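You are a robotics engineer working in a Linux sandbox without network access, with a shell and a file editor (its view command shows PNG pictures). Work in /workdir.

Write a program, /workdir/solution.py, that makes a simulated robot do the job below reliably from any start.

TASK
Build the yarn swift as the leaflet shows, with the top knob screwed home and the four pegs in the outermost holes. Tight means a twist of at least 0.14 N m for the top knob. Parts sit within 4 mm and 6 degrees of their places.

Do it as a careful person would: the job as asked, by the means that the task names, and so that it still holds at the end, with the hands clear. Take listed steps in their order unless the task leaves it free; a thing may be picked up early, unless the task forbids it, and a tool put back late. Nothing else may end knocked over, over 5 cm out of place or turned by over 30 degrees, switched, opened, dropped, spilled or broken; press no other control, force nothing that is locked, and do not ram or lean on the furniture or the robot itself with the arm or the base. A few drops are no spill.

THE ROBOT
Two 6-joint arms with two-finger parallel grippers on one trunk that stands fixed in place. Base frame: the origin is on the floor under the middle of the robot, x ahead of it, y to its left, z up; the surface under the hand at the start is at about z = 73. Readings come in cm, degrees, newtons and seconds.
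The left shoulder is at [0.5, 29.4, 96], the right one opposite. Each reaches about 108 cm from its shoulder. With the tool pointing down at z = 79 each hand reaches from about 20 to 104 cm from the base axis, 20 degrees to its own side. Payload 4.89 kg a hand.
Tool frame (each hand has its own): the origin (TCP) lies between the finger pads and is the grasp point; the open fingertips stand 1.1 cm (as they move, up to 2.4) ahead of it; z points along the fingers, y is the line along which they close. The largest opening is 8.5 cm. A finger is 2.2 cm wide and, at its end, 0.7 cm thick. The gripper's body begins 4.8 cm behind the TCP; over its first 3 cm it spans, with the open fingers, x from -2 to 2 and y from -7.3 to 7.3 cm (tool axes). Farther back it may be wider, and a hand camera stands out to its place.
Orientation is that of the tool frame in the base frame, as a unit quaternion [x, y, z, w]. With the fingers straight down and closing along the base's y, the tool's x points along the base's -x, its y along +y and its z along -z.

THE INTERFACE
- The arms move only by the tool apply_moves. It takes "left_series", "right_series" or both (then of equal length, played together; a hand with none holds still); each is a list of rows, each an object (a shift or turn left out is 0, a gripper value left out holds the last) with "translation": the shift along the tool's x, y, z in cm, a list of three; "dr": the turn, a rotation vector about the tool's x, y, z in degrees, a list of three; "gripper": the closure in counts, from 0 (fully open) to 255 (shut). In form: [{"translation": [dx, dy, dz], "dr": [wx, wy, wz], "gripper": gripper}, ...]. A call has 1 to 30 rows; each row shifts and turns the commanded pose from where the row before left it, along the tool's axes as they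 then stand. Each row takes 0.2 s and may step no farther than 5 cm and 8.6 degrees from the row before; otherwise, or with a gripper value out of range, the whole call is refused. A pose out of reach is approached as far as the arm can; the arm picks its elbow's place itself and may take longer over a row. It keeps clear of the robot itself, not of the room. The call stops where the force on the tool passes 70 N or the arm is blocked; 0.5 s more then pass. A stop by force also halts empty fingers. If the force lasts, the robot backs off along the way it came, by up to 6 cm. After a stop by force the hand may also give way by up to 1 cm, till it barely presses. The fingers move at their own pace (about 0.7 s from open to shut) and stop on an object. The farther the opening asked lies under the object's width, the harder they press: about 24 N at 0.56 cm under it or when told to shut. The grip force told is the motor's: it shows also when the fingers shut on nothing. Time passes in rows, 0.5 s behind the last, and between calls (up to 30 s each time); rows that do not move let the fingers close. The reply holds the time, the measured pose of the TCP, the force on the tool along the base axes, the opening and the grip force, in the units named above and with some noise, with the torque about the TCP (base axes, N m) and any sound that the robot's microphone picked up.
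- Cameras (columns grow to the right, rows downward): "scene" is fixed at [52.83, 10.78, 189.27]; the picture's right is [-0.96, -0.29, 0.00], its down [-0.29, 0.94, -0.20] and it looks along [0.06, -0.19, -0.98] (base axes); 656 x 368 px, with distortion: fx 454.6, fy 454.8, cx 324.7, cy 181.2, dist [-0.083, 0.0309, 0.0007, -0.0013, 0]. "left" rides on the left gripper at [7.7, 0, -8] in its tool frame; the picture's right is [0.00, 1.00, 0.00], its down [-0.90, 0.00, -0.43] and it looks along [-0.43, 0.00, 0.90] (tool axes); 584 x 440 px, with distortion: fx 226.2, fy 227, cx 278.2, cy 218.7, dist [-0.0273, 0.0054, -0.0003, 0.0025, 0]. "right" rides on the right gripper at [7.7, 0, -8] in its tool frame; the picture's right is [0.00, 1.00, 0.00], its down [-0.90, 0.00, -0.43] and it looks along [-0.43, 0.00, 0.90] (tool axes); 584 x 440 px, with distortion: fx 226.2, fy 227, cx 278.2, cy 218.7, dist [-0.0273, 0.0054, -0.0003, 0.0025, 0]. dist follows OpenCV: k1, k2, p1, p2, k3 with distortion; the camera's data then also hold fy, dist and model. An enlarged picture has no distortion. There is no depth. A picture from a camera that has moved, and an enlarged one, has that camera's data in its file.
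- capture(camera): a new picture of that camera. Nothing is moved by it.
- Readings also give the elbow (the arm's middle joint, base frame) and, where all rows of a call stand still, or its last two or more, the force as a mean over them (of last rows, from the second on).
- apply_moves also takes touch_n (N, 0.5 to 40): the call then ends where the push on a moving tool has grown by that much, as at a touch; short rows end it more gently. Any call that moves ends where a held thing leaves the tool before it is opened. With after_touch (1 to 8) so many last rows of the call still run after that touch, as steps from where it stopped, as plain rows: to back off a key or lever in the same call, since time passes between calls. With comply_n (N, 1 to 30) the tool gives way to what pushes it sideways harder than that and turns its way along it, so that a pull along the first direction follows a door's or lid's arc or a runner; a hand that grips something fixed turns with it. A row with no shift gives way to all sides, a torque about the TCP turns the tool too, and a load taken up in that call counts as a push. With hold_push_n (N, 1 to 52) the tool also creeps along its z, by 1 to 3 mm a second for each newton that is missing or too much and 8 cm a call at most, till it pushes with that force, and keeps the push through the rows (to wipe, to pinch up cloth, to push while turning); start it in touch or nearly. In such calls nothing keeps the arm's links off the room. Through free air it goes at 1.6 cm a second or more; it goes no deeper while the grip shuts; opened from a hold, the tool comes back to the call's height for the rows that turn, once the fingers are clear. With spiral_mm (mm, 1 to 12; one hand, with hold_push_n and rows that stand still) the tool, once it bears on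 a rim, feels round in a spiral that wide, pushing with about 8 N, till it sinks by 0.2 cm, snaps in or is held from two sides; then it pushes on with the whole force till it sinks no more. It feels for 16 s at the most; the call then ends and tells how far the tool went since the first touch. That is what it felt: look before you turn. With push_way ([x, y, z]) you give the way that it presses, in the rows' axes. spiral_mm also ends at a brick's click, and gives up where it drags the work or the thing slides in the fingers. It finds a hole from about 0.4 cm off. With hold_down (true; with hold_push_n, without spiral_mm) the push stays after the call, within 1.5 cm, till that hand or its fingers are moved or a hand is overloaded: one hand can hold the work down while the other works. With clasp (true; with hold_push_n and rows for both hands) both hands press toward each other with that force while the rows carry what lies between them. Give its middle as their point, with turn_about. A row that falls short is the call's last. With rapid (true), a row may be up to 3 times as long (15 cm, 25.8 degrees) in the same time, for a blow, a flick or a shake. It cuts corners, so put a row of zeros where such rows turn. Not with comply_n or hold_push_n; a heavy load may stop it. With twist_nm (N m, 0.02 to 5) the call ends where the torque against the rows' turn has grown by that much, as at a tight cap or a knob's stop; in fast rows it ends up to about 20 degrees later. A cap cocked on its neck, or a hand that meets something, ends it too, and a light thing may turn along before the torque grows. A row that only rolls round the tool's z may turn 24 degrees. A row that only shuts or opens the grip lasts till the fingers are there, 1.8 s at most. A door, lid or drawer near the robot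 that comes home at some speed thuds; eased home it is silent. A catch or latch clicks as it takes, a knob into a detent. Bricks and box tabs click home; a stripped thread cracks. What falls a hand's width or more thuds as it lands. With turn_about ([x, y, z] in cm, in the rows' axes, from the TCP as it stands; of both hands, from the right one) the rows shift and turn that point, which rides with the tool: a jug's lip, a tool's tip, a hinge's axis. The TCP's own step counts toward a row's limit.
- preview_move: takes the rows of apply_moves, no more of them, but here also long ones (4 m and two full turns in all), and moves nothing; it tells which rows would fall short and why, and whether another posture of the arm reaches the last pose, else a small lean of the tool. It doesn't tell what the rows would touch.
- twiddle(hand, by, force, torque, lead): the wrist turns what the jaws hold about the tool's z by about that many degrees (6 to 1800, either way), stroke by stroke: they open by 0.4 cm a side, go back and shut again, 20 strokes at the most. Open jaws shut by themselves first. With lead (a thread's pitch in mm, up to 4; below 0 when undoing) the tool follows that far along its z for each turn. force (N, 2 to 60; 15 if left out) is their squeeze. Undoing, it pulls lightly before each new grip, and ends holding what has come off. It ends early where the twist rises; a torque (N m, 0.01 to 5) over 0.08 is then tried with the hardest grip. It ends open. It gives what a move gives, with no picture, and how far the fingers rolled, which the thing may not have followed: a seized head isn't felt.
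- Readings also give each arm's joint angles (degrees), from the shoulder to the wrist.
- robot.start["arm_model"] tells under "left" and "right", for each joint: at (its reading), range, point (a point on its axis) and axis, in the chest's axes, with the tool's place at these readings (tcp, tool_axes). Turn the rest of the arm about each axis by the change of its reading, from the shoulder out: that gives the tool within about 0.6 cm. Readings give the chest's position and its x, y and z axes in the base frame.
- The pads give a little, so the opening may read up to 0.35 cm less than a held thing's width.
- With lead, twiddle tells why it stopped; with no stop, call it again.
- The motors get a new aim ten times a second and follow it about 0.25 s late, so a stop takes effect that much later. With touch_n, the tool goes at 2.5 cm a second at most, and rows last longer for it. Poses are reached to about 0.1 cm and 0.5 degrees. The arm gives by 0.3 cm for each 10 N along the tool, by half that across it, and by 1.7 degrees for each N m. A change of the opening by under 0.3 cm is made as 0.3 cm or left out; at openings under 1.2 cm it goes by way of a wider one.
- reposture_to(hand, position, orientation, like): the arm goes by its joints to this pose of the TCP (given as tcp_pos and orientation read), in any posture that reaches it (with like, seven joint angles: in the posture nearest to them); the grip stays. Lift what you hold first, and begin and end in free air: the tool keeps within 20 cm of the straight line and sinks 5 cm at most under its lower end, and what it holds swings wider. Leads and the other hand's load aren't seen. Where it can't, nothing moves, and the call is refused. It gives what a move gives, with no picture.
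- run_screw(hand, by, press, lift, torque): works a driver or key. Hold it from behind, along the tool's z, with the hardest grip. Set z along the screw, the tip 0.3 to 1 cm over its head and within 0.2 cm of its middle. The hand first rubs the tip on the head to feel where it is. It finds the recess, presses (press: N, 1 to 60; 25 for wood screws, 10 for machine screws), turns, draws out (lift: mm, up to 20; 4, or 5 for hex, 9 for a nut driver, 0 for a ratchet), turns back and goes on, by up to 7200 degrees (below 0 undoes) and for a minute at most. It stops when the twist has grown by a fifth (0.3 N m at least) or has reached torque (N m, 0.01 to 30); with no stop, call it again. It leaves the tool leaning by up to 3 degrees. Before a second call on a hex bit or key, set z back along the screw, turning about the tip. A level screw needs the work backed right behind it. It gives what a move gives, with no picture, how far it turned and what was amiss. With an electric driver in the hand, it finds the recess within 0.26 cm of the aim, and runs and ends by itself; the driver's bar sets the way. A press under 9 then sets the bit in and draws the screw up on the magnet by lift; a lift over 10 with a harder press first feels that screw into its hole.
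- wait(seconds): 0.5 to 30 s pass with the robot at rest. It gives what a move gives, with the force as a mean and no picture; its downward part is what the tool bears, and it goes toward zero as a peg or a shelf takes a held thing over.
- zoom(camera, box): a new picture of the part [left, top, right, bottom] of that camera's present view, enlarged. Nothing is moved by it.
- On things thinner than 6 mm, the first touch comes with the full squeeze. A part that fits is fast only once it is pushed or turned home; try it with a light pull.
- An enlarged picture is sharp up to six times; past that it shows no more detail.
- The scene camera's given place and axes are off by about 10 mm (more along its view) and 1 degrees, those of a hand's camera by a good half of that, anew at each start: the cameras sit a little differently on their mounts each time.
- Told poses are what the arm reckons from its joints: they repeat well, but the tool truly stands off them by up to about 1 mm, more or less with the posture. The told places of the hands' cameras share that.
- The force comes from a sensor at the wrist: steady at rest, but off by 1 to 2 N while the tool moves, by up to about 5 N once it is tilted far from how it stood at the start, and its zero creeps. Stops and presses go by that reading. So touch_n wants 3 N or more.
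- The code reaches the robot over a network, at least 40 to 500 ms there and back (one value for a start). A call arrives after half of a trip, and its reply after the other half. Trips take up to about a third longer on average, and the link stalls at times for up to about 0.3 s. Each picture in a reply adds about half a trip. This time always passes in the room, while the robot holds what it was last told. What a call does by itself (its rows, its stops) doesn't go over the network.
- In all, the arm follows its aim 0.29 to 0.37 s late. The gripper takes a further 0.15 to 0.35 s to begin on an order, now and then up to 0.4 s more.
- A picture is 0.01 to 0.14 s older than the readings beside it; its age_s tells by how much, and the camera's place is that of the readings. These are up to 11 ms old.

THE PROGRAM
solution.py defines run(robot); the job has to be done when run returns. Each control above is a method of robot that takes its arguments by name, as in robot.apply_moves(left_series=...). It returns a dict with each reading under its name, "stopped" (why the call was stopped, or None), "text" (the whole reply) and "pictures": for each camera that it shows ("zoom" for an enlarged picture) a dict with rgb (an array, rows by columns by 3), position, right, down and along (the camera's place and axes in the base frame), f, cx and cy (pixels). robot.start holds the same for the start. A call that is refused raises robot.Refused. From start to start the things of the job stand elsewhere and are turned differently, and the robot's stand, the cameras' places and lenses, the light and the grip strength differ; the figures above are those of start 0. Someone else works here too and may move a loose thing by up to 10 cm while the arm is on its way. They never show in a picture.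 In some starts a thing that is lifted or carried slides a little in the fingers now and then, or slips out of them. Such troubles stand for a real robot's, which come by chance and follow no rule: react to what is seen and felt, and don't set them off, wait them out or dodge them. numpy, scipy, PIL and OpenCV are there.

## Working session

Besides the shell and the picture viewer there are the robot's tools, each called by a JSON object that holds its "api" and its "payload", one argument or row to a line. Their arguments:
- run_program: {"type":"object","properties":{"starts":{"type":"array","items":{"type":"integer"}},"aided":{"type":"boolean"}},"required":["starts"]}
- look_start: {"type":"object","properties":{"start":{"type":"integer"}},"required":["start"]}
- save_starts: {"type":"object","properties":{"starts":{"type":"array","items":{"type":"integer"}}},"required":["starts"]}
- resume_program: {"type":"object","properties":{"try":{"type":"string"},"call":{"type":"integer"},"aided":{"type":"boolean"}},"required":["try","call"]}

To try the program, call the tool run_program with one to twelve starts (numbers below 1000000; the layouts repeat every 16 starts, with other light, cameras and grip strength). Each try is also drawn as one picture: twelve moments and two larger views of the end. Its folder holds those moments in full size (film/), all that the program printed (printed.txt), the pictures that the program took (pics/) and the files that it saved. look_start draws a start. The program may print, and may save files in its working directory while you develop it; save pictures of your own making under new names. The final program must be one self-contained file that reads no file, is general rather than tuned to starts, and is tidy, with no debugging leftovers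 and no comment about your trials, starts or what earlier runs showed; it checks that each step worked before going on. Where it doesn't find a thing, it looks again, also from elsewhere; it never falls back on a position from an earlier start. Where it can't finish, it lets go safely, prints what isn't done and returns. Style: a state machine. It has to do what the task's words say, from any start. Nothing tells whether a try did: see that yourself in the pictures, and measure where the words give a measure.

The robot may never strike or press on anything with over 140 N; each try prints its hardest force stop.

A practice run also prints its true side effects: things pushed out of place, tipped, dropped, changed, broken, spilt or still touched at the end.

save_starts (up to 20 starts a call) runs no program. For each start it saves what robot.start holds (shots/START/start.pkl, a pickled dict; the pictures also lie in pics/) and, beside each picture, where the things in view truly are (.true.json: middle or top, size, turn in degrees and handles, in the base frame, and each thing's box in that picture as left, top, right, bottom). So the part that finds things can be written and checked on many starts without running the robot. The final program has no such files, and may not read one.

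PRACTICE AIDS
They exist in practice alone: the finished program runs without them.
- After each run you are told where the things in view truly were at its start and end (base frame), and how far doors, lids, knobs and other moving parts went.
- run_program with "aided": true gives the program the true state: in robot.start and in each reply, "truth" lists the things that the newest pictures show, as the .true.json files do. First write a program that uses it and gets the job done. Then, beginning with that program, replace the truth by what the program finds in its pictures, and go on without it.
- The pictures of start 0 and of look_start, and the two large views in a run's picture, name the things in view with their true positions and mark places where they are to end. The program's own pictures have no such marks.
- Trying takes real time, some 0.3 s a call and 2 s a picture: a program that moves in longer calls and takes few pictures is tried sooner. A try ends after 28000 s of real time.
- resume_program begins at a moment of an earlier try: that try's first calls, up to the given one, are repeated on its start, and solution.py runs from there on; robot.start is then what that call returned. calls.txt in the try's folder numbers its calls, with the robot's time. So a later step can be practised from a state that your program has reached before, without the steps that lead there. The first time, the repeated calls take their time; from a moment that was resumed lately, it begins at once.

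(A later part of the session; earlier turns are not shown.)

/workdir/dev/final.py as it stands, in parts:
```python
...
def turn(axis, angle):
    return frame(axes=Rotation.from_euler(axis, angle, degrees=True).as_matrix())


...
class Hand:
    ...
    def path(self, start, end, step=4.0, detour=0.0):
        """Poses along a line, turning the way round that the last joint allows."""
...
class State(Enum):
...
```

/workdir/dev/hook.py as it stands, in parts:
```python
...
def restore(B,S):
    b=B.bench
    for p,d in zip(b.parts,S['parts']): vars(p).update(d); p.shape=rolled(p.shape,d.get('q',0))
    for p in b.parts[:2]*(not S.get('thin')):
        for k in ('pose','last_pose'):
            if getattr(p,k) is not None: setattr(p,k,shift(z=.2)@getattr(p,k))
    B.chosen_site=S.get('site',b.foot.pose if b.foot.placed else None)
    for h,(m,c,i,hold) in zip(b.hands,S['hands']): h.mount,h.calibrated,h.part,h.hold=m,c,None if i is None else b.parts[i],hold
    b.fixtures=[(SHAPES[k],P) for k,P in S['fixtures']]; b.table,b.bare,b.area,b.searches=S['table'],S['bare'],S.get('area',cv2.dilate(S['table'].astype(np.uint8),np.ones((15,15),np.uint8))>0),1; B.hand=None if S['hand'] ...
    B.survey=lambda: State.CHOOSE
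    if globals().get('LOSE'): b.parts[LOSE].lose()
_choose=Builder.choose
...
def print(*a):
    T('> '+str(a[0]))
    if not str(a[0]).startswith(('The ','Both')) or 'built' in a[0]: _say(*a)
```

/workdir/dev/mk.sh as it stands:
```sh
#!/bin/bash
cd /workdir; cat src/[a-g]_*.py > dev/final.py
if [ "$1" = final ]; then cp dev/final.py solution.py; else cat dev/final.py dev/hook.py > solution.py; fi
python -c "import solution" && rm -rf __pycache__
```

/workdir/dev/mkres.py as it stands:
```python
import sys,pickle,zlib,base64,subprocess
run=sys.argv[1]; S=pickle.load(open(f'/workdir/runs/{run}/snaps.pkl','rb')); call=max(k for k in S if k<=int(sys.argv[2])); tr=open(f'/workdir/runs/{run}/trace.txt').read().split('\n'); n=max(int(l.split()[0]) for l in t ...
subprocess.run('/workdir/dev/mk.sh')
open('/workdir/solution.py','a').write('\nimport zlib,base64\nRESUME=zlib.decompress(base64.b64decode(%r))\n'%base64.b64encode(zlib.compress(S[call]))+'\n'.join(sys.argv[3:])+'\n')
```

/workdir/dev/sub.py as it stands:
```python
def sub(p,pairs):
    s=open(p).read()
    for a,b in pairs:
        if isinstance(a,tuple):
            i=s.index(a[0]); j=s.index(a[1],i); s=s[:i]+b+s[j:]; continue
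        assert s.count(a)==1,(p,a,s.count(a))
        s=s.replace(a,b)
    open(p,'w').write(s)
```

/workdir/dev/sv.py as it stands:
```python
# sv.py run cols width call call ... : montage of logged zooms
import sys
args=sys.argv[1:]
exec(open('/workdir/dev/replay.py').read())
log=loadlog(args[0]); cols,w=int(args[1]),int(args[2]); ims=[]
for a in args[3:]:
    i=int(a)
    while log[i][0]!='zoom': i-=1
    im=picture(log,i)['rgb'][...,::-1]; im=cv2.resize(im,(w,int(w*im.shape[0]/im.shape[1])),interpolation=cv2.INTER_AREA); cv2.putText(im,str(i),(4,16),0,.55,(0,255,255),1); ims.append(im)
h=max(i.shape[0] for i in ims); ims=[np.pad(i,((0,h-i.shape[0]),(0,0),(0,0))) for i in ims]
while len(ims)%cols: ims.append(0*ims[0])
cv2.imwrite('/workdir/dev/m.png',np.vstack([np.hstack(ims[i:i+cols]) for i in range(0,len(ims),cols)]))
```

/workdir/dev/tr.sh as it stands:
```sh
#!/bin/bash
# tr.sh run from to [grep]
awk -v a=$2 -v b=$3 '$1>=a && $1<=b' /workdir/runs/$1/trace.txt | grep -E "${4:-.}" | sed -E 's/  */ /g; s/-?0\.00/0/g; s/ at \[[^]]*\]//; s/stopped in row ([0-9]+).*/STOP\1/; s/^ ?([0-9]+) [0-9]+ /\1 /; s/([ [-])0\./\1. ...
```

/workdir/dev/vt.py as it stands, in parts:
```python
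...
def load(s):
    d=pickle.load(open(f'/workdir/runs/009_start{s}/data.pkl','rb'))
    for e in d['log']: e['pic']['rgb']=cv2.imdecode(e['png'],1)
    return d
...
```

```bash
cd /workdir; dev/tr.sh 030_start120 0 400 "took|[0-9] > |->" | head -30; dev/tr.sh 029_start114 0 400 "drift|SWING|stick"; dev/tr.sh 028_start124 0 400 "drift|SWING|stick|took"
```

```text
23 took knob right ang [141.31 2.68 -29.16] w3.52
26 PICK knob -> SET_ASIDE
30 SET_ASIDE knob -> CHOOSE
53 took knob left ang [151.74 37.22 .24] w3.56
56 PICK knob -> SET_ASIDE
60 SET_ASIDE knob -> CHOOSE
83 took knob right ang [-149.73 -.68 .54] w3.52
86 PICK knob -> PLACE
97 PLACE knob -> CHECK
103 > The knob is on.
103 CHECK knob -> CHOOSE
103 > t 1176 calls 104 cpu 10
0 drift -1.0
132 stick True tip [.13 .01 1.60]
175 stick True tip [-.02 -.05 1.54]
183 drift -.3
267 drift -.8
35 took peg in right ang [-139.26 34.59 14.68] w1.48
60 stick True tip [.11 .05 1.01]
91 took peg in right ang [-165.07 -.37 -.18] w1.96
107 stick True tip [-.13 -.02 1.44]
115 drift -.2
136 took peg in left ang [179.93 1.60 3.09] w1.96
159 took peg in right ang [-165.06 1.35 -.29] w1.96
205 drift -.5
```

```bash
cd /workdir && python - <<'E'
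import sys; sys.path.insert(0,'dev')
from sub import sub
sub('dev/hook.py',[("    B.survey=lambda: State.CHOOSE","    B.survey=lambda: State.CHOOSE\n    if globals().get('SEATYAW'): b.arm.seat=b.arm.seat@turn('z',SEATYAW)")])
E
python dev/mkres.py 029_start114 267 PAT=4 SEATYAW=20
```

```text
call 818
```

{"api": "resume_program", "payload": {
  "try": "029_start114",
  "call": 818,
  "aided": true
}}

```text
start 114: the program ran to its end; ended at 1559 s after 25 calls; force stops 0; side effects: none; picture: runs/031_start114/film.png
truly, at the start (base frame, cm): swift foot middle [75.5, 18.3, 76.8], turned 155.0 degrees; cross foot middle [48.4, -6.0, 74.9], turned -43.0 degrees; spacer middle [36.2, -3.0, 74.9], turned -133.0 degrees; brass washer middle [43.3, -8.6, 74.9], turned -133.0 degrees; swift arm middle [89.9, 30.8, 75.5], turned -62.0 degrees; swift arm middle [95.7, 33.9, 75.5], turned -62.0 degrees; yarn peg middle [31.9, -5.5, 79.7], turned -133.0 degrees; yarn peg middle [36.3, -9.6, 79.7], turned -133.0 degrees; yarn peg middle [40.7, -13.6, 79.7], turned -133.0 degrees; yarn peg middle [45.1, -17.7, 79.7], turned -133.0 degrees; top knob middle [53.1, -26.2, 74.9], turned -156.0 degrees; parts board middle [44.4, -10.3, 74.3], turned -133.0 degrees; parts board middle [92.8, 32.3, 73.8], turned -152.0 degrees; leaflet middle [83.0, -21.0, 86.3], turned -123.0 degrees
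truly, at the end (base frame, cm): swift foot middle [73.5, 20.4, 76.8], turned 141.0 degrees; cross foot middle [73.5, 20.4, 74.1], turned -130.0 degrees; spacer middle [73.5, 20.4, 76.3], turned -129.0 degrees; swift arm middle [73.5, 20.3, 78.7], turned 26.0 degrees; swift arm middle [73.5, 20.3, 78.7], turned -64.0 degrees; yarn peg middle [81.9, 2.8, 83.7], turned -108.0 degrees; yarn peg middle [91.0, 28.9, 83.7], turned -94.0 degrees; yarn peg middle [56.0, 11.7, 83.7], turned -103.0 degrees; yarn peg middle [65.1, 38.0, 83.7], turned -110.0 degrees; top knob middle [73.5, 20.4, 81.1], turned 147.0 degrees
The yarn swift is built.
t 1559 calls 26 cpu 2
```

```bash
cd /workdir; dev/tr.sh 031_start114 0 400 | head -40
```

```text
0 drift -20.8
4 refit lower q0.72 y-175 l0.9 E[-.06 -.04 -.09] tl0 dy0.1
7 apply l z83.75 F[-.6, .2, 1.1] w4.64 
9 refit lower q0.72 y-175 l1.5 E[-.06 -.02 -.11] tl0 dy0.2
13 apply l z80.24 F[-.8, .3, 1.1] w4.64 
17 took lower left ang [-174.96 .17 -1.27] w3.00
24 refit foot q0.74 y141 l0.0 E[.04 -.06 -.06] tl0 dy-.5
24 refit lower q0.73 y-154 l1.0 E[-.04 -.02 -.10] tl0 dy-.0
24 SWING peg in the upper arm -> CHOOSE
24 drift .5
25 > The yarn swift is built.
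25 FINISH peg in the upper arm -> DONE
25 > t 1559 calls 26 cpu 2
```

```bash
cd /workdir && dev/mk.sh && rm -rf dev/src_032 && cp -r src dev/src_032 && tail -3 solution.py && df -h . | tail -1
```

```text
def print(*a):
    T('> '+str(a[0]))
    if not str(a[0]).startswith(('The ','Both')) or 'built' in a[0]: _say(*a)
/dev/vda        252G  4.8G   77G   6% /
```

{"api": "run_program", "payload": {
  "starts": [128,129,130,131,133,134,136,137,139,141,142,143]
}}

```text
start 128: the program ran to its end; ended at 1473 s after 775 calls; force stops 0; side effects: none; picture: runs/032_start128/film.png
truly, at the start (base frame, cm): swift foot middle [74.1, -0.8, 76.8], turned -100.0 degrees; cross foot middle [45.8, -23.4, 74.9], turned -43.0 degrees; spacer middle [43.7, -30.2, 74.9], turned 37.0 degrees; brass washer middle [40.7, -25.9, 74.9], turned -133.0 degrees; swift arm middle [94.2, 11.3, 75.5], turned -48.0 degrees; swift arm middle [99.2, 15.7, 75.5], turned -48.0 degrees; yarn peg middle [29.3, -22.8, 79.7], turned -133.0 degrees; yarn peg middle [33.7, -26.9, 79.7], turned -133.0 degrees; yarn peg middle [38.1, -31.0, 79.7], turned -133.0 degrees; yarn peg middle [42.5, -35.1, 79.7], turned -133.0 degrees; top knob middle [51.2, -40.5, 75.2], turned 48.0 degrees; leaflet middle [84.2, -35.9, 86.3], turned -139.0 degrees; parts board middle [41.8, -27.6, 74.3], turned -133.0 degrees
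truly, at the end (base frame, cm): swift foot middle [70.1, 1.5, 76.8], turned -99.0 degrees; cross foot middle [70.1, 1.5, 74.1], turned -9.0 degrees; spacer middle [70.1, 1.5, 76.3], turned 42.0 degrees; brass washer middle [70.1, 1.6, 77.6], turned -109.0 degrees; swift arm middle [70.1, 1.5, 78.7], turned -54.0 degrees; swift arm middle [70.1, 1.5, 78.7], turned 36.0 degrees; yarn peg middle [54.3, -9.8, 83.7], turned -128.0 degrees; yarn peg middle [58.5, 17.3, 83.8], turned -128.0 degrees; yarn peg middle [85.7, 13.1, 83.7], turned 156.0 degrees; yarn peg middle [81.4, -14.3, 83.7], turned -128.0 degrees; top knob middle [70.1, 1.5, 81.1], turned 60.0 degrees
The yarn swift is built.
t 1473 calls 776 cpu 166

start 129: the program ran to its end; ended at 1717 s after 762 calls; force stops 0; side effects: none; picture: runs/032_start129/film.png
truly, at the start (base frame, cm): swift foot middle [73.2, 18.2, 76.8], turned -14.0 degrees; cross foot middle [69.5, -16.2, 74.9], turned 0.0 degrees; spacer middle [52.9, -18.4, 74.7], turned -20.0 degrees; brass washer middle [67.5, -21.5, 74.9], turned -90.0 degrees; swift arm middle [70.1, 38.3, 75.5], turned 1.0 degrees; swift arm middle [75.0, 46.8, 75.5], turned 0.0 degrees; yarn peg middle [57.0, -27.0, 79.7], turned -90.0 degrees; yarn peg middle [63.0, -27.0, 79.7], turned -90.0 degrees; yarn peg middle [69.0, -27.0, 79.7], turned -90.0 degrees; yarn peg middle [75.0, -27.0, 79.7], turned -90.0 degrees; top knob middle [85.4, -26.7, 75.2], turned 46.0 degrees; parts board middle [69.5, -22.0, 74.3], turned -90.0 degrees; parts board middle [75.0, 43.5, 73.8], turned -90.0 degrees
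truly, at the end (base frame, cm): swift foot middle [69.3, 14.4, 76.8], turned -15.0 degrees; cross foot middle [69.3, 14.3, 74.1], turned -104.0 degrees; spacer middle [69.3, 14.4, 76.3], turned -62.0 degrees; brass washer middle [69.3, 14.4, 77.6], turned -89.0 degrees; swift arm middle [69.3, 14.4, 78.7], turned 32.0 degrees; swift arm middle [69.2, 14.4, 78.7], turned -58.0 degrees; yarn peg middle [59.0, 30.9, 83.7], turned -89.0 degrees; yarn peg middle [85.9, 24.7, 83.7], turned -89.0 degrees; yarn peg middle [52.7, 4.1, 83.7], turned -89.0 degrees; yarn peg middle [79.5, -2.2, 83.7], turned -89.0 degrees; top knob middle [69.3, 14.4, 81.1], turned 54.0 degrees
The yarn swift is built.
t 1716 calls 763 cpu 145

start 130: the program ran to its end; ended at 1938 s after 883 calls; force stops 0; side effects: none; picture: runs/032_start130/film.png
truly, at the start (base frame, cm): swift foot middle [75.5, 18.3, 76.8], turned 155.0 degrees; cross foot middle [48.4, -6.0, 74.9], turned -43.0 degrees; spacer middle [36.2, -3.0, 74.9], turned -133.0 degrees; brass washer middle [43.3, -8.6, 74.9], turned -133.0 degrees; swift arm middle [89.9, 30.8, 75.5], turned -62.0 degrees; swift arm middle [95.7, 33.9, 75.5], turned -62.0 degrees; yarn peg middle [31.9, -5.5, 79.7], turned -133.0 degrees; yarn peg middle [36.3, -9.6, 79.7], turned -133.0 degrees; yarn peg middle [40.7, -13.6, 79.7], turned -133.0 degrees; yarn peg middle [45.1, -17.7, 79.7], turned -133.0 degrees; top knob middle [53.1, -26.2, 74.9], turned -156.0 degrees; leaflet middle [83.0, -21.0, 86.3], turned -123.0 degrees; parts board middle [44.4, -10.3, 74.3], turned -133.0 degrees
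truly, at the end (base frame, cm): swift foot middle [71.5, 22.5, 76.8], turned 141.0 degrees; cross foot middle [71.5, 22.5, 74.1], turned -129.0 degrees; spacer middle [71.5, 22.5, 76.3], turned -127.0 degrees; brass washer middle [71.5, 22.5, 77.6], turned 148.0 degrees; swift arm middle [71.4, 22.4, 78.7], turned 5.0 degrees; swift arm middle [71.4, 22.5, 78.7], turned -85.0 degrees; yarn peg middle [73.0, 3.1, 83.7], turned -128.0 degrees; yarn peg middle [90.8, 24.1, 83.7], turned -130.0 degrees; yarn peg middle [52.0, 20.8, 83.7], turned -119.0 degrees; yarn peg middle [69.7, 41.9, 83.7], turned -129.0 degrees; top knob middle [71.5, 22.5, 81.1], turned -152.0 degrees
Setback in place: the peg in the lower arm slipped out of the fingers.
The yarn swift is built.
t 1938 calls 884 cpu 187

start 131: the program ran to its end; ended at 1609 s after 696 calls; force stops 0; side effects: none; picture: runs/032_start131/film.png
truly, at the start (base frame, cm): swift foot middle [69.7, 14.3, 76.8], turned -34.0 degrees; cross foot middle [50.1, -6.2, 74.9], turned -45.0 degrees; spacer middle [38.1, -2.6, 74.9], turned -135.0 degrees; brass washer middle [44.9, -8.5, 74.9], turned -135.0 degrees; swift arm middle [87.8, 30.4, 75.0], turned -67.0 degrees; swift arm middle [96.6, 35.7, 75.5], turned -53.0 degrees; yarn peg middle [33.6, -4.9, 79.7], turned -135.0 degrees; yarn peg middle [37.8, -9.1, 79.7], turned -135.0 degrees; yarn peg middle [42.0, -13.4, 79.7], turned -135.0 degrees; yarn peg middle [46.3, -17.7, 79.7], turned -135.0 degrees; top knob middle [52.1, -18.6, 75.2], turned 67.0 degrees; parts board middle [46.0, -10.3, 74.3], turned -135.0 degrees; leaflet middle [86.1, -13.1, 86.3], turned -134.0 degrees; parts board middle [93.9, 33.7, 73.8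], turned -143.0 degrees
truly, at the end (base frame, cm): swift foot middle [70.2, 14.3, 76.8], turned -36.0 degrees; cross foot middle [70.2, 14.3, 74.1], turned -126.0 degrees; spacer middle [70.2, 14.3, 76.3], turned -23.0 degrees; swift arm middle [70.2, 14.4, 78.7], turned 8.0 degrees; swift arm middle [70.2, 14.4, 78.7], turned -82.0 degrees; yarn peg middle [33.6, -4.9, 79.7], turned -135.0 degrees; yarn peg middle [37.9, -9.2, 79.7], turned -135.0 degrees; yarn peg middle [89.8, 17.2, 85.1], turned 128.0 degrees; yarn peg middle [51.1, 11.5, 85.0], turned -141.0 degrees; top knob middle [70.2, 14.3, 81.1], turned 64.0 degrees
Setback in place: the peg in the lower arm did not go home.
Setback in place: the lower arm is not where it was.
Setback in place: the lower arm is not where it was.
Setback in place: the peg in the lower arm did not go home.
Setback in place: the peg in the lower arm did not go home.
Setback in press: the lower arm is not where it was.
Setback in search: the lower arm is not where it was.
Setback in search: the lower arm is not where it was.
Setback in search: the lower arm is not where it was.
Setback in search: the lower arm is not where it was.
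Setback in search: the lower arm is not where it was.
Setback in search: the lower arm is not where it was.
Setback in search: the lower arm is not where it was.
Setback in search: the lower arm is not where it was.
Setback in search: the lower arm is not where it was.
Setback in search: the lower arm is not where it was.
Not done: foot, peg in the lower arm, peg in the lower arm, peg in the upper arm, peg in the upper arm.
t 1609 calls 697 cpu 191

start 133: the program ran to its end; ended at 2126 s after 869 calls; force stops 0; side effects: none; picture: runs/032_start133/film.png
truly, at the start (base frame, cm): swift foot middle [67.4, 5.3, 76.8], turned -68.0 degrees; cross foot middle [50.5, -5.6, 74.9], turned -51.0 degrees; spacer middle [38.4, 6.2, 74.6], turned -175.0 degrees; brass washer middle [45.2, -7.4, 74.9], turned -141.0 degrees; swift arm middle [88.5, 30.8, 75.5], turned -59.0 degrees; swift arm middle [94.2, 34.3, 75.5], turned -59.0 degrees; yarn peg middle [34.3, -2.7, 79.7], turned -141.0 degrees; yarn peg middle [38.1, -7.4, 79.7], turned -141.0 degrees; yarn peg middle [41.8, -12.0, 79.7], turned -141.0 degrees; yarn peg middle [45.6, -16.7, 79.7], turned -141.0 degrees; top knob middle [49.3, -22.2, 75.2], turned 166.0 degrees; leaflet middle [87.2, -13.9, 86.3], turned -128.0 degrees; parts board middle [91.4, 32.6, 73.8], turned -149.0 degrees; parts board middle [46.0, -9.2, 74.3], turned -141.0 degrees
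truly, at the end (base frame, cm): swift foot middle [59.4, 9.3, 76.8], turned -53.0 degrees; cross foot middle [59.4, 9.4, 74.1], turned 37.0 degrees; spacer middle [59.4, 9.3, 76.3], turned 179.0 degrees; swift arm middle [59.4, 9.4, 78.7], turned -9.0 degrees; swift arm middle [59.4, 9.3, 78.7], turned -99.0 degrees; yarn peg middle [56.4, -9.9, 83.7], turned -133.0 degrees; yarn peg middle [62.5, 28.6, 83.7], turned -135.0 degrees; yarn peg middle [40.1, 12.3, 83.7], turned -136.0 degrees; yarn peg middle [78.6, 6.5, 83.7], turned -136.0 degrees; top knob middle [59.4, 9.3, 81.1], turned -176.0 degrees
Setback in place: the cross foot slipped out of the fingers.
Setback in place: the upper arm slipped out of the fingers.
Setback in pick: the knob is not where it was.
The yarn swift is built.
t 2126 calls 870 cpu 174

start 134: the program ran to its end; ended at 1573 s after 760 calls; force stops 0; side effects: none; picture: runs/032_start134/film.png
truly, at the start (base frame, cm): swift foot middle [71.6, 2.5, 76.8], turned 66.0 degrees; cross foot middle [51.8, -11.1, 74.9], turned -45.0 degrees; spacer middle [39.8, -7.6, 74.9], turned -135.0 degrees; brass washer middle [46.7, -13.4, 74.9], turned -135.0 degrees; swift arm middle [92.2, 28.2, 75.5], turned -52.0 degrees; swift arm middle [97.4, 32.2, 75.5], turned -52.0 degrees; yarn peg middle [35.4, -9.9, 79.7], turned -135.0 degrees; yarn peg middle [39.6, -14.1, 79.7], turned -135.0 degrees; yarn peg middle [43.8, -18.4, 79.7], turned -135.0 degrees; yarn peg middle [48.1, -22.6, 79.7], turned -135.0 degrees; top knob middle [55.5, -31.8, 74.9], turned 25.0 degrees; parts board middle [47.7, -15.2, 74.3], turned -135.0 degrees; leaflet middle [88.8, -16.6, 86.3], turned -129.0 degrees
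truly, at the end (base frame, cm): swift foot middle [65.5, 8.5, 76.8], turned 50.0 degrees; cross foot middle [65.6, 8.5, 74.1], turned -40.0 degrees; spacer middle [65.5, 8.5, 76.3], turned -177.0 degrees; brass washer middle [65.5, 8.5, 77.6], turned 146.0 degrees; swift arm middle [65.5, 8.5, 78.7], turned -86.0 degrees; swift arm middle [65.5, 8.5, 78.7], turned -176.0 degrees; yarn peg middle [85.0, 10.0, 83.7], turned -132.0 degrees; yarn peg middle [46.0, 7.2, 83.7], turned -131.0 degrees; yarn peg middle [64.1, 28.0, 83.7], turned -130.0 degrees; yarn peg middle [67.1, -10.9, 83.7], turned -130.0 degrees; top knob middle [65.5, 8.5, 81.1], turned 27.0 degrees
The yarn swift is built.
t 1573 calls 761 cpu 157

start 136: the program ran to its end; ended at 1954 s after 948 calls; force stops 0; side effects: none; picture: runs/032_start136/film.png
truly, at the start (base frame, cm): swift foot middle [75.3, -1.8, 76.8], turned -152.0 degrees; cross foot middle [48.3, -21.7, 74.9], turned -45.0 degrees; spacer middle [33.6, -28.7, 74.6], turned 139.0 degrees; brass washer middle [43.1, -24.0, 74.9], turned -135.0 degrees; swift arm middle [96.1, 15.8, 75.5], turned -30.0 degrees; swift arm middle [99.4, 21.5, 75.5], turned -30.0 degrees; yarn peg middle [31.8, -20.5, 79.7], turned -135.0 degrees; yarn peg middle [36.1, -24.7, 79.7], turned -135.0 degrees; yarn peg middle [40.3, -29.0, 79.7], turned -135.0 degrees; yarn peg middle [44.5, -33.2, 79.7], turned -135.0 degrees; top knob middle [54.9, -41.1, 74.8], turned 29.0 degrees; parts board middle [44.2, -25.8, 74.3], turned -135.0 degrees; leaflet middle [81.7, -29.8, 86.3], turned -140.0 degrees
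truly, at the end (base frame, cm): swift foot middle [69.3, 2.1, 76.8], turned -143.0 degrees; cross foot middle [69.3, 2.1, 74.1], turned -52.0 degrees; spacer middle [69.3, 2.1, 76.3], turned -130.0 degrees; brass washer middle [69.3, 2.1, 77.6], turned -125.0 degrees; swift arm middle [69.3, 2.1, 78.7], turned -97.0 degrees; swift arm middle [69.2, 2.1, 78.7], turned -7.0 degrees; yarn peg middle [71.6, 21.4, 83.7], turned -142.0 degrees; yarn peg middle [49.9, 4.4, 83.7], turned -142.0 degrees; yarn peg middle [66.9, -17.3, 83.7], turned -142.0 degrees; yarn peg middle [88.5, -0.4, 83.7], turned -141.0 degrees; top knob middle [69.3, 2.1, 81.1], turned -26.0 degrees
Setback in pick: the lower arm slipped out of the fingers.
Setback in place: the peg in the lower arm did not go home.
Setback in place: the lower arm is not where it was.
Setback in search: the lower arm is not where it was.
Setback in search: the lower arm is not where it was.
The yarn swift is built.
t 1954 calls 949 cpu 199

start 137: the program ran to its end; ended at 1612 s after 810 calls; force stops 0; side effects: none; picture: runs/032_start137/film.png
truly, at the start (base frame, cm): swift foot middle [58.9, 5.0, 76.8], turned 66.0 degrees; cross foot middle [57.6, -20.9, 74.9], turned -178.0 degrees; spacer middle [39.6, -20.8, 74.9], turned -72.0 degrees; brass washer middle [53.3, -26.7, 74.9], turned -91.0 degrees; swift arm middle [65.9, 39.2, 75.5], turned 10.0 degrees; swift arm middle [64.8, 45.7, 75.5], turned 10.0 degrees; yarn peg middle [42.7, -32.0, 79.7], turned -91.0 degrees; yarn peg middle [48.7, -32.1, 79.7], turned -91.0 degrees; yarn peg middle [54.7, -32.2, 79.7], turned -91.0 degrees; yarn peg middle [60.7, -32.3, 79.7], turned -91.0 degrees; top knob middle [60.5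, -27.9, 75.2], turned 168.0 degrees; parts board middle [55.3, -27.2, 74.3], turned -91.0 degrees; leaflet middle [90.8, 6.9, 86.3], turned -86.0 degrees; parts board middle [65.3, 42.5, 73.8], turned -80.0 degrees
truly, at the end (base frame, cm): swift foot middle [55.0, 5.1, 76.8], turned 75.0 degrees; cross foot middle [54.9, 5.1, 74.1], turned 166.0 degrees; spacer middle [55.0, 5.1, 76.3], turned -71.0 degrees; brass washer middle [54.9, 5.1, 77.6], turned -91.0 degrees; swift arm middle [54.9, 5.1, 78.7], turned -60.0 degrees; swift arm middle [54.9, 5.0, 78.7], turned 30.0 degrees; yarn peg middle [71.9, 14.6, 83.7], turned -93.0 degrees; yarn peg middle [45.3, 22.0, 83.7], turned -93.0 degrees; yarn peg middle [64.7, -11.8, 83.7], turned -88.0 degrees; yarn peg middle [38.0, -4.6, 83.7], turned -94.0 degrees; top knob middle [55.0, 5.1, 81.1], turned 173.0 degrees
The yarn swift is built.
t 1612 calls 811 cpu 159

start 139: the program ran to its end; ended at 1745 s after 809 calls; force stops 0; side effects: none; picture: runs/032_start139/film.png
truly, at the start (base frame, cm): swift foot middle [63.9, -9.7, 76.8], turned 1.0 degrees; cross foot middle [51.8, -21.4, 74.9], turned 139.0 degrees; spacer middle [51.2, -30.0, 74.9], turned -57.0 degrees; brass washer middle [45.3, -23.4, 74.9], turned -137.0 degrees; swift arm middle [95.0, 17.4, 75.5], turned -62.0 degrees; swift arm middle [100.9, 20.5, 75.5], turned -62.0 degrees; yarn peg middle [34.1, -19.4, 79.7], turned -137.0 degrees; yarn peg middle [38.2, -23.8, 79.7], turned -137.0 degrees; yarn peg middle [42.3, -28.2, 79.7], turned -137.0 degrees; yarn peg middle [46.4, -32.6, 79.7], turned -137.0 degrees; top knob middle [55.2, -36.5, 75.2], turned 89.0 degrees; parts board middle [46.3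, -25.2, 74.3], turned -137.0 degrees; leaflet middle [81.5, -32.9, 86.3], turned -130.0 degrees; parts board middle [98.0, 19.0, 73.8], turned -152.0 degrees
truly, at the end (base frame, cm): swift foot middle [69.7, 6.4, 76.8], turned 27.0 degrees; cross foot middle [69.7, 6.5, 74.1], turned 117.0 degrees; spacer middle [69.7, 6.4, 76.3], turned -62.0 degrees; brass washer middle [69.7, 6.5, 77.6], turned -30.0 degrees; swift arm middle [69.6, 6.4, 78.7], turned -109.0 degrees; swift arm middle [69.6, 6.4, 78.7], turned 161.0 degrees; yarn peg middle [51.1, 12.7, 83.7], turned -139.0 degrees; yarn peg middle [75.9, 24.9, 83.7], turned -144.0 degrees; yarn peg middle [63.4, -12.0, 83.7], turned -141.0 degrees; yarn peg middle [88.0, 0.0, 83.7], turned -128.0 degrees; top knob middle [69.7, 6.4, 81.1], turned 89.0 degrees
The yarn swift is built.
t 1745 calls 810 cpu 152

start 141: the program ran to its end; ended at 1397 s after 693 calls; force stops 0; side effects: none; picture: runs/032_start141/film.png
truly, at the start (base frame, cm): swift foot middle [49.0, 50.9, 76.8], turned -141.0 degrees; cross foot middle [45.5, 15.1, 74.9], turned -5.0 degrees; spacer middle [28.1, 10.5, 74.6], turned 83.0 degrees; brass washer middle [43.1, 10.0, 74.9], turned -95.0 degrees; swift arm middle [52.4, 74.5, 75.5], turned 5.0 degrees; swift arm middle [51.9, 81.1, 75.5], turned 5.0 degrees; yarn peg middle [32.1, 5.4, 79.7], turned -95.0 degrees; yarn peg middle [38.1, 4.9, 79.7], turned -95.0 degrees; yarn peg middle [44.1, 4.3, 79.7], turned -95.0 degrees; yarn peg middle [50.1, 3.8, 79.7], turned -95.0 degrees; top knob middle [60.8, -1.3, 74.9], turned 171.0 degrees; parts board middle [45.0, 9.3, 74.3], turned -95.0 degrees; parts board middle [52.2, 77.8, 73.8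], turned -85.0 degrees
truly, at the end (base frame, cm): swift foot middle [48.7, 55.3, 76.8], turned -130.0 degrees; cross foot middle [48.7, 55.2, 74.1], turned -40.0 degrees; spacer middle [48.7, 55.2, 76.3], turned 59.0 degrees; brass washer middle [48.7, 55.3, 77.6], turned -120.0 degrees; swift arm middle [48.7, 55.3, 78.7], turned -81.0 degrees; swift arm middle [48.7, 55.3, 78.7], turned 9.0 degrees; yarn peg middle [32.1, 5.4, 79.7], turned -95.0 degrees; yarn peg middle [38.1, 4.9, 79.7], turned -95.0 degrees; yarn peg middle [36.7, 24.3, 73.9], turned -59.0 degrees; yarn peg middle [50.1, 3.8, 79.7], turned -95.0 degrees; top knob middle [48.7, 55.3, 81.1], turned 156.0 degrees; parts board middle [52.2, 77.8, 73.8], turned -85.0 degrees
Setback in tighten: the foot is not where it was.
Setback in place: the peg in the lower arm slipped out of the fingers.
Setback in place: the peg in the lower arm did not go home.
Setback in place: the peg in the lower arm did not go home.
Setback in place: the peg in the lower arm did not go home.
Setback in place: the peg in the lower arm did not go home.
Setback in place: the peg in the lower arm did not go home.
Setback in place: the peg in the lower arm did not go home.
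Setback in place: the peg in the lower arm did not go home.
Setback in place: the peg in the lower arm did not go home.
Setback in place: the peg in the lower arm did not go home.
Not done: peg in the lower arm, peg in the lower arm, peg in the upper arm, peg in the upper arm.
t 1397 calls 694 cpu 200

start 142: the program ran to its end; ended at 1734 s after 778 calls; force stops 0; side effects: none; picture: runs/032_start142/film.png
truly, at the start (base frame, cm): swift foot middle [70.5, -1.0, 76.8], turned -48.0 degrees; cross foot middle [47.8, -11.2, 74.8], turned 124.0 degrees; spacer middle [59.7, -33.8, 74.7], turned 139.0 degrees; brass washer middle [46.7, -20.5, 74.9], turned -135.0 degrees; swift arm middle [92.6, 18.0, 75.5], turned -48.0 degrees; swift arm middle [97.5, 22.4, 75.5], turned -48.0 degrees; yarn peg middle [35.4, -17.0, 79.7], turned -135.0 degrees; yarn peg middle [39.6, -21.2, 79.7], turned -135.0 degrees; yarn peg middle [43.8, -25.5, 79.7], turned -135.0 degrees; yarn peg middle [48.1, -29.7, 79.7], turned -135.0 degrees; top knob middle [57.7, -24.9, 75.2], turned -54.0 degrees; parts board middle [47.7, -22.3, 74.3], turned -135.0 degrees; leaflet middle [95.6, -25.8, 86.3], turned -143.0 degrees
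truly, at the end (base frame, cm): swift foot middle [70.4, -0.9, 76.8], turned -48.0 degrees; cross foot middle [70.5, -0.9, 74.1], turned 42.0 degrees; spacer middle [70.4, -0.9, 76.3], turned -136.0 degrees; brass washer middle [70.5, -0.9, 77.6], turned -138.0 degrees; swift arm middle [70.4, -0.9, 78.7], turned 177.0 degrees; swift arm middle [70.4, -0.9, 78.7], turned -94.0 degrees; yarn peg middle [71.7, 18.7, 83.7], turned -142.0 degrees; yarn peg middle [50.9, 0.3, 83.7], turned -131.0 degrees; yarn peg middle [89.9, -2.0, 83.7], turned -93.0 degrees; yarn peg middle [69.1, -20.3, 83.7], turned -142.0 degrees; top knob middle [70.4, -0.9, 81.1], turned -48.0 degrees
Setback in pick: the spacer is not where it was.
The yarn swift is built.
t 1734 calls 779 cpu 150

start 143: the program ran to its end; ended at 1455 s after 718 calls; force stops 0; side effects: none; picture: runs/032_start143/film.png
truly, at the start (base frame, cm): swift foot middle [63.3, -7.8, 76.8], turned 146.0 degrees; cross foot middle [51.2, -28.1, 74.9], turned -49.0 degrees; spacer middle [33.8, -23.3, 74.9], turned 54.0 degrees; brass washer middle [44.0, -31.4, 74.9], turned -134.0 degrees; swift arm middle [100.7, 16.1, 73.9], turned -57.0 degrees; swift arm middle [92.8, 17.9, 75.5], turned -57.0 degrees; yarn peg middle [32.6, -28.0, 79.7], turned -134.0 degrees; yarn peg middle [36.9, -32.2, 79.7], turned -134.0 degrees; yarn peg middle [41.2, -36.4, 79.7], turned -134.0 degrees; yarn peg middle [45.5, -40.6, 79.7], turned -134.0 degrees; top knob middle [48.1, -36.6, 75.2], turned 117.0 degrees; parts board middle [45.0, -33.1, 74.3], turned -134.0 degrees
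truly, at the end (base frame, cm): swift foot middle [63.3, -7.9, 76.8], turned 145.0 degrees; cross foot middle [63.3, -7.9, 74.1], turned 55.0 degrees; spacer middle [63.3, -7.8, 76.3], turned 50.0 degrees; brass washer middle [63.3, -7.8, 77.6], turned -138.0 degrees; swift arm middle [63.3, -7.8, 78.7], turned 10.0 degrees; swift arm middle [63.3, -7.9, 78.7], turned -80.0 degrees; yarn peg middle [59.8, 11.4, 83.7], turned -139.0 degrees; yarn peg middle [66.8, -27.0, 83.7], turned -139.0 degrees; yarn peg middle [44.1, -11.3, 83.7], turned -140.0 degrees; yarn peg middle [82.5, -4.4, 83.7], turned -139.0 degrees; top knob middle [63.3, -7.9, 81.1], turned 120.0 degrees; parts board middle [45.0, -33.1, 74.3], turned -134.0 degrees
The yarn swift is built.
t 1455 calls 719 cpu 146
```

```bash
cd /workdir; dev/tr.sh 032_start131 0 100 calib; dev/tr.sh 032_start131 440 700 | grep -vE "RECOVER| ! (place|search|align|press)" | head -90
```

```text
22 calib left [.08 .50 -.43] [.34 .05 .11]
35 calib right [-.63 .19 -1.26] [-.12 .38 .13]
440 took peg in left ang [135.08 -.32 -.13] w1.96
443 hold peg in q0.61 y135 l0.3 in [.13 -.01 11.40]
443 PICK peg in the lower arm -> PLACE
446 hold peg in q0.78 y131 l0.3 in [.11 -.02 11.26]
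446 refit lower q0.54 y-169 l0.1
449 hold peg in q0.76 y131 l0.3 in [.14 -.01 11.31]
449 refit lower q0.53 y-169 l0.0
451 hold peg in q0.78 y131 l0.2 in [.14 -.01 11.30]
451 refit lower q0.53 y-169 l0.1
454 hold peg in q0.77 y131 l0.4 in [.14 -.02 11.31]
454 refit lower q0.54 y-169 l0.0
457 hold peg in q0.77 y131 l0.2 in [.09 -.05 11.34]
457 refit lower q0.54 y-169 l0.1
458 apply l z89.86 F[.5, -.2, 2.1] w1.96 STOP10
461 refit lower q0.54 y-169 l1.0
461 hold peg in q0.74 y131 l0.1 in [.12 0 11.34]
462 stick True tip [.02 -.07 1.48]
464 PLACE peg in the lower arm -> CHECK
470 refit lower q0.66 y-170 l0.8
470 offset peg in [-.01 .01 1.39] l1.2 y0.0 y133 l0.5
470 > The peg in the lower arm is on.
470 CHECK peg in the lower arm -> CHOOSE
474 refit peg in q0.69 y5 l0.1
477 apply l z89.09 F[.1, .2, .7] w3.72 
482 refit peg in q0.71 y-3 l0.1
487 apply l z85.65 F[.0, .1, .8] w3.72 
491 took peg in left ang [135.00 10.08 -.05] w1.96
494 hold peg in q0.72 y135 l0.4 in [-1.92 .03 11.44]
494 PICK peg in the lower arm -> PLACE
497 hold peg in q0.71 y41 l0.3 in [-1.76 .01 11.23]
497 refit lower q0.66 y-170 l0.4
500 hold peg in q0.71 y40 l0.4 in [-1.84 .03 11.36]
500 refit lower q0.64 y-170 l0.5
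502 hold peg in q0.70 y40 l0.4 in [-1.82 .03 11.29]
502 refit lower q0.64 y-170 l0.5
505 hold peg in q0.73 y40 l0.3 in [-1.78 .02 11.21]
505 refit lower q0.68 y-170 l0.6
508 hold peg in q0.73 y40 l0.9 in [-1.67 .08 11.31]
508 refit lower q0.65 y-170 l0.5
511 hold peg in q0.72 y40 l1.0 in [-1.79 0 11.21]
511 refit lower q0.65 y-170 l0.6
513 apply l z89.94 F[.6, .6, 1.7] w1.96 STOP10
516 refit lower q0.64 y-169 l0.5
516 hold peg in q0.75 y40 l0.6 in [-1.67 0 11.17]
516 stick False tip [-.10 -.06 1.69]
517 > Setback in place: the peg in the lower arm did not go home.
522 hold peg in q0.64 y41 l6.6 in [-2.48 -.05 11.16]
522 ! refit: the lower arm is not where it was
522 > Setback in place: the lower arm is not where it was.
526 refit lower q0.41 y-171 l5.2
526 refit foot q0.76 y146 l5.5
526 SEARCH foot -> CHOOSE
532 hold peg in q0.65 y38 l2.2 in [-2.93 -.07 11.04]
532 ! refit: the lower arm is not where it was
532 > Setback in place: the lower arm is not where it was.
537 refit lower q0.43 y-171 l6.4
537 refit foot q0.72 y144 l8.4
537 SEARCH foot -> CHOOSE
543 hold peg in q0.66 y37 l0.6 in [-2.97 -.09 11.03]
543 refit lower q0.63 y-171 l2.8
547 hold peg in q0.75 y37 l1.6 in [-2.89 -.10 10.98]
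547 refit lower q0.63 y-171 l2.9
550 hold peg in q0.74 y37 l1.6 in [-2.89 -.10 10.98]
550 refit lower q0.63 y-171 l2.8
554 hold peg in q0.72 y37 l0.4 in [-2.88 -.08 10.99]
554 refit lower q0.61 y-170 l3.1
558 hold peg in q0.74 y37 l0.4 in [-2.89 -.09 10.97]
558 refit lower q0.60 y-170 l3.3
562 hold peg in q0.72 y37 l0.3 in [-2.87 -.10 11.01]
562 refit lower q0.60 y-170 l3.2
564 apply l z90.36 F[.5, .7, 1.1] w1.96 
568 refit lower q0.63 y-170 l3.0
568 hold peg in q0.74 y37 l0.3 in [-2.91 -.09 10.97]
568 stick False tip [.08 .03 2.83]
569 > Setback in place: the peg in the lower arm did not go home.
575 hold peg in q0.70 y39 l0.4 in [-2.90 -.11 10.99]
575 refit lower q0.61 y-171 l3.0
578 hold peg in q0.69 y39 l0.4 in [-2.90 -.11 11.00]
578 refit lower q0.61 y-171 l2.9
582 hold peg in q0.75 y39 l0.2 in [-2.85 -.08 11.01]
582 refit lower q0.60 y-170 l3.3
583 apply l z90.38 F[.9, .9, .8] w1.96 
587 refit lower q0.62 y-171 l3.0
587 hold peg in q0.74 y39 l0.2 in [-2.89 -.08 10.94]
587 stick False tip [.17 .05 2.81]
588 > Setback in place: the peg in the lower arm did not go home.
594 hold peg in q0.74 y39 l0.1 in [-2.92 -.08 11.03]
594 refit lower q0.61 y-171 l3.0
597 hold peg in q0.74 y39 l0.1 in [-2.92 -.08 11.04]
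597 refit lower q0.61 y-171 l2.9
```

```bash
cd /workdir && dev/tr.sh 032_start131 597 700 | grep -vE "RECOVER| ! (place|search|align|press)|hold" | head -24; python dev/sv.py 032_start131 3 520 516 524 537 568 660 666
```

```text
597 refit lower q0.61 y-171 l2.9
601 refit lower q0.59 y-171 l3.3
605 refit lower q0.61 y-170 l3.4
609 refit lower q0.60 y-170 l3.5
610 apply l z90.38 F[.8, .7, 1.6] w1.96 
614 refit lower q0.61 y-171 l1.2
615 stick True tip [-.12 -.02 1.54]
617 PLACE peg in the lower arm -> CHECK
624 refit lower q0.52 y-174 l3.5
624 offset peg in [.01 .03 1.47] l1.5 y-.0 y66 l3.2
624 > The peg in the lower arm is on.
624 CHECK peg in the lower arm -> CHOOSE
624 drift -3.2
630 refit lower q0.52 y-174 l3.9
630 refit peg in q0.75 y70 l3.3
637 refit peg in q0.75 y79 l3.3
641 apply l z90.86 F[-.4, .5, .6] w3.72 
646 took peg in left ang [164.97 -6.75 1.19] w1.96
652 ! refit: the lower arm is not where it was
652 > Setback in press: the lower arm is not where it was.
659 ! refit: the lower arm is not where it was
659 > Setback in search: the lower arm is not where it was.
663 ! refit: the lower arm is not where it was
663 > Setback in search: the lower arm is not where it was.
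```

View /workdir/dev/m.png

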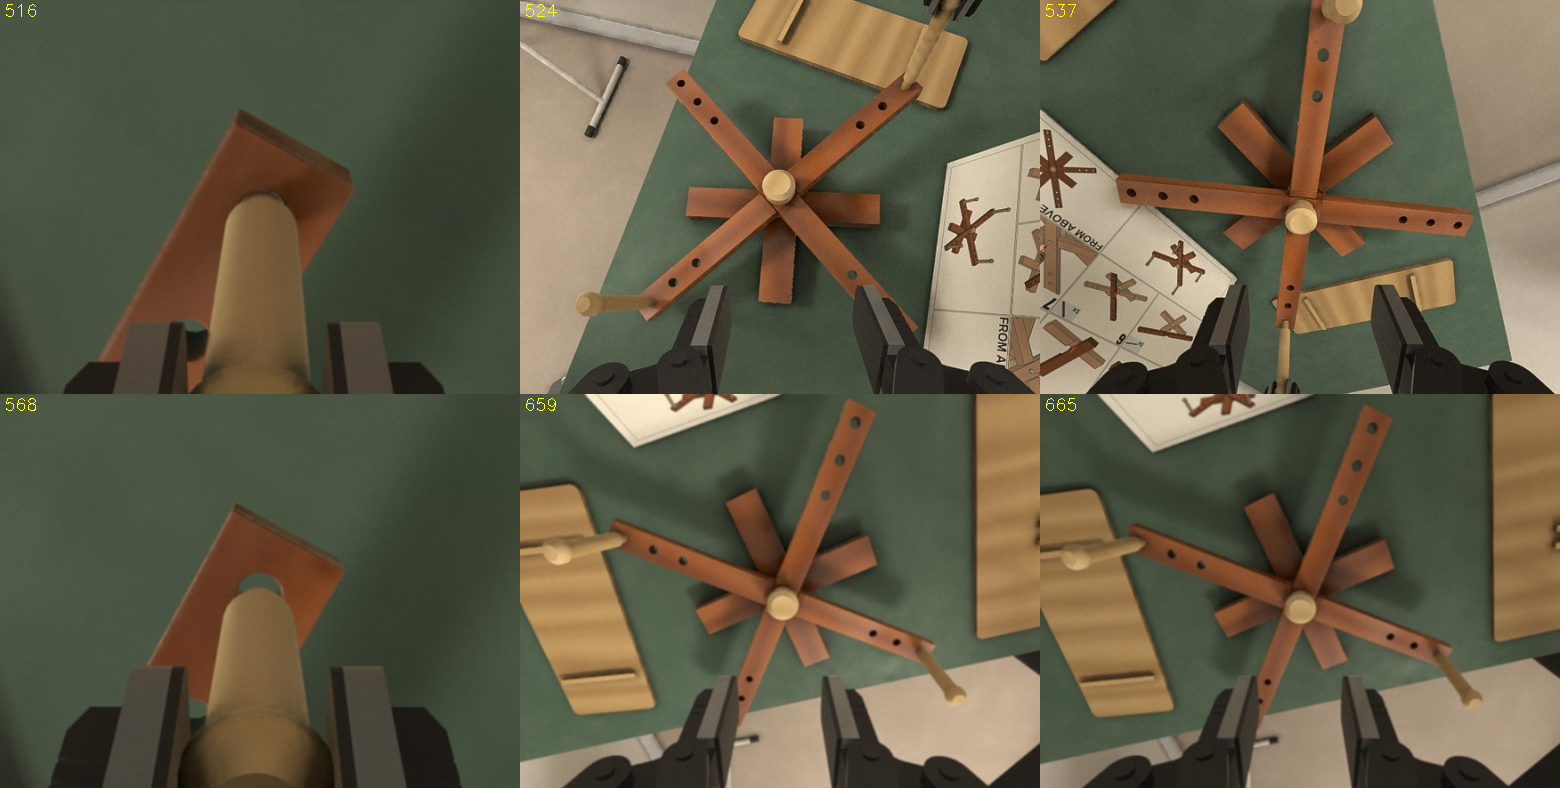

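```bash
cd /workdir && python - <<'E'
import pickle
for r in ('131','136'):
    S=pickle.load(open(f'/workdir/runs/032_start{r}/snaps.pkl','rb'))
    print(r,[(k,round((lambda p:p['pose'] if p['pose'] is not None else p['last_pose'])(pickle.loads(v)['parts'][0])[2,3].item(),2)) for k,v in S.items() if k>430][:12])
E
dev/tr.sh 032_start136 500 800 "stick|[0-9] > |refit foot" | head -14;  echo; dev/tr.sh 032_start141 380 560 | grep -vE "RECOVER| ! (place|search|align|press)" | head -70
```

```text
131 [(470, 73.24), (517, 73.24), (522, 73.24), (526, 74.03), (532, 74.03), (537, 74.43), (569, 74.43), (588, 74.43), (624, 74.43), (654, 74.43), (659, 74.43), (663, 74.43)]
136 [(447, 73.23), (496, 73.19), (555, 73.21), (595, 73.21), (601, 73.21), (605, 73.21), (609, 73.21), (613, 73.3), (647, 73.3), (690, 73.3), (768, 73.3), (817, 73.3)]
555 refit foot q0.70 y38 l0.0
555 > The knob is tight.
594 stick False tip [.07 .09 1.71]
595 > Setback in place: the peg in the lower arm did not go home.
601 > Setback in place: the lower arm is not where it was.
605 > Setback in search: the lower arm is not where it was.
609 > Setback in search: the lower arm is not where it was.
613 refit foot q0.61 y38 l0.8
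637 stick True tip [.06 -.02 1.29]
647 > The peg in the lower arm is on.
682 stick True tip [-.02 .11 1.48]
690 > The peg in the lower arm is on.
768 > Both pegs of the lower arm are home.

382 refit knob q0.78 y157 l0.2
384 apply l z83.50 F[1.7, .4, 2.1] w5.20 
389 took knob left ang [-149.98 .22 -.06] w3.55
390 twidd l z83.28 F[1.6, 1.5, 1.4] w5.20 
391 twidd l z83.08 F[1.3, .7, 1.4] w5.20 
392 twidd l z83.05 F[.8, 1.5, 2.0] w5.20 the twist at the wrist rose to the torqu
399 ! refit: the foot is not where it was
399 ! inspect: the foot is not where it was
399 ! tighten: the foot is not where it was
399 > Setback in tighten: the foot is not where it was.
403 refit lower q0.67 y-79 l0.7
403 refit foot q0.73 y53 l2.3
403 SEARCH foot -> CHOOSE
403 tighten left .0 helper inf
410 apply l z86.99 F[2.0, 1.4, 2.5] w5.20 
413 refit knob q0.80 y-158 l0.1
418 apply l z83.03 F[1.1, .7, 2.6] w5.20 
423 took knob left ang [-149.98 -.11 .03] w3.60
424 twidd l z83.02 F[1.3, .7, 1.8] w5.20 the twist at the wrist rose to the torqu
431 refit foot q0.70 y50 l0.1
431 offset knob [.02 0 .12] l0.1 y-.0 y-153 l0.1
431 > The knob is tight.
431 TIGHTEN knob -> CHOOSE
435 refit peg in q0.70 y-7 l0.1
438 apply l z89.02 F[1.4, .6, 2.4] w3.60 
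440 refit peg in q0.70 y-2 l0.1
445 apply l z85.60 F[1.5, .4, 2.2] w3.60 
450 took peg in left ang [150.09 .11 .03] w1.95
453 hold peg in q0.73 y150 l0.4 in [.01 0 11.40]
453 PICK peg in the lower arm -> PLACE
454 apply l z92.04 F[.6, .6, 2.1] w0 STOP9
455 > Setback in place: the peg in the lower arm slipped out of the fingers.
465 ident yarn peg q0.64 y-175 l88.2; left 0
465 SEARCH peg in the lower arm -> CHOOSE
469 refit peg in q0.70 y-172 l88.2
472 apply l z79.29 F[-.7, 2.8, 4.3] w3.68 
477 refit peg in q0.74 y-166 l88.4
482 apply l z75.89 F[-1.1, 2.9, 3.7] w3.68 
484 took peg in left ang [-92.64 38.08 -.20] w1.47
487 hold peg in q0.64 y-91 l82.7 in [1.75 .04 4.11]
487 PICK peg in the lower arm -> PLACE
490 hold peg in q0.62 y-127 l5.1 in [1.42 .05 4.74]
490 refit lower q0.71 y-81 l0.5
493 hold peg in q0.68 y-127 l3.0 in [1.59 .05 4.57]
493 refit lower q0.70 y-81 l0.5
496 hold peg in q0.70 y-127 l0.6 in [1.63 .04 4.52]
496 refit lower q0.73 y-81 l0.3
498 hold peg in q0.70 y-127 l1.2 in [1.64 .03 4.50]
498 refit lower q0.73 y-81 l0.3
501 hold peg in q0.67 y-127 l0.3 in [1.66 .03 4.48]
501 refit lower q0.73 y-81 l0.0
502 apply l z82.61 F[3.0, 4.8, 3.6] w1.47 STOP10
505 refit lower q0.71 y-81 l0.1
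505 hold peg in q0.62 y-127 l2.7 in [1.42 .01 4.80]
505 stick False tip [-.18 .26 1.82]
506 > Setback in place: the peg in the lower arm did not go home.
509 hold peg in q0.68 y-126 l1.8 in [1.65 .05 4.49]
509 refit lower q0.70 y-81 l0.3
512 hold peg in q0.73 y-126 l2.3 in [1.69 .04 4.41]
512 refit lower q0.72 y-81 l0.1
514 hold peg in q0.73 y-126 l2.4 in [1.68 .04 4.42]
514 refit lower q0.72 y-81 l0.2
517 hold peg in q0.70 y-126 l3.4 in [1.54 .01 4.70]
517 refit lower q0.73 y-81 l0.1
520 hold peg in q0.62 y-126 l0.4 in [1.47 .02 4.87]
520 refit lower q0.72 y-81 l0.1
523 hold peg in q0.60 y-126 l0.3 in [1.58 .05 4.57]
523 refit lower q0.73 y-81 l0.1
525 apply l z82.68 F[3.0, 4.9, 3.9] w1.47 STOP10
528 refit lower q0.73 y-81 l0.1
```

```bash
cd /workdir && dev/tr.sh 032_start141 500 700 "stick" ; python dev/sv.py 032_start141 3 520 500 501 505 523 528 487
```

```text
505 stick False tip [-.18 .26 1.82]
528 stick False tip [-.36 .20 1.82]
551 stick False tip [-.33 .24 1.81]
574 stick False tip [-.22 .18 1.83]
597 stick False tip [-.24 .35 1.84]
620 stick False tip [-.32 .22 1.84]
643 stick False tip [.02 .09 1.79]
666 stick False tip [-.06 .08 1.89]
688 stick False tip [-.39 .27 1.78]
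```

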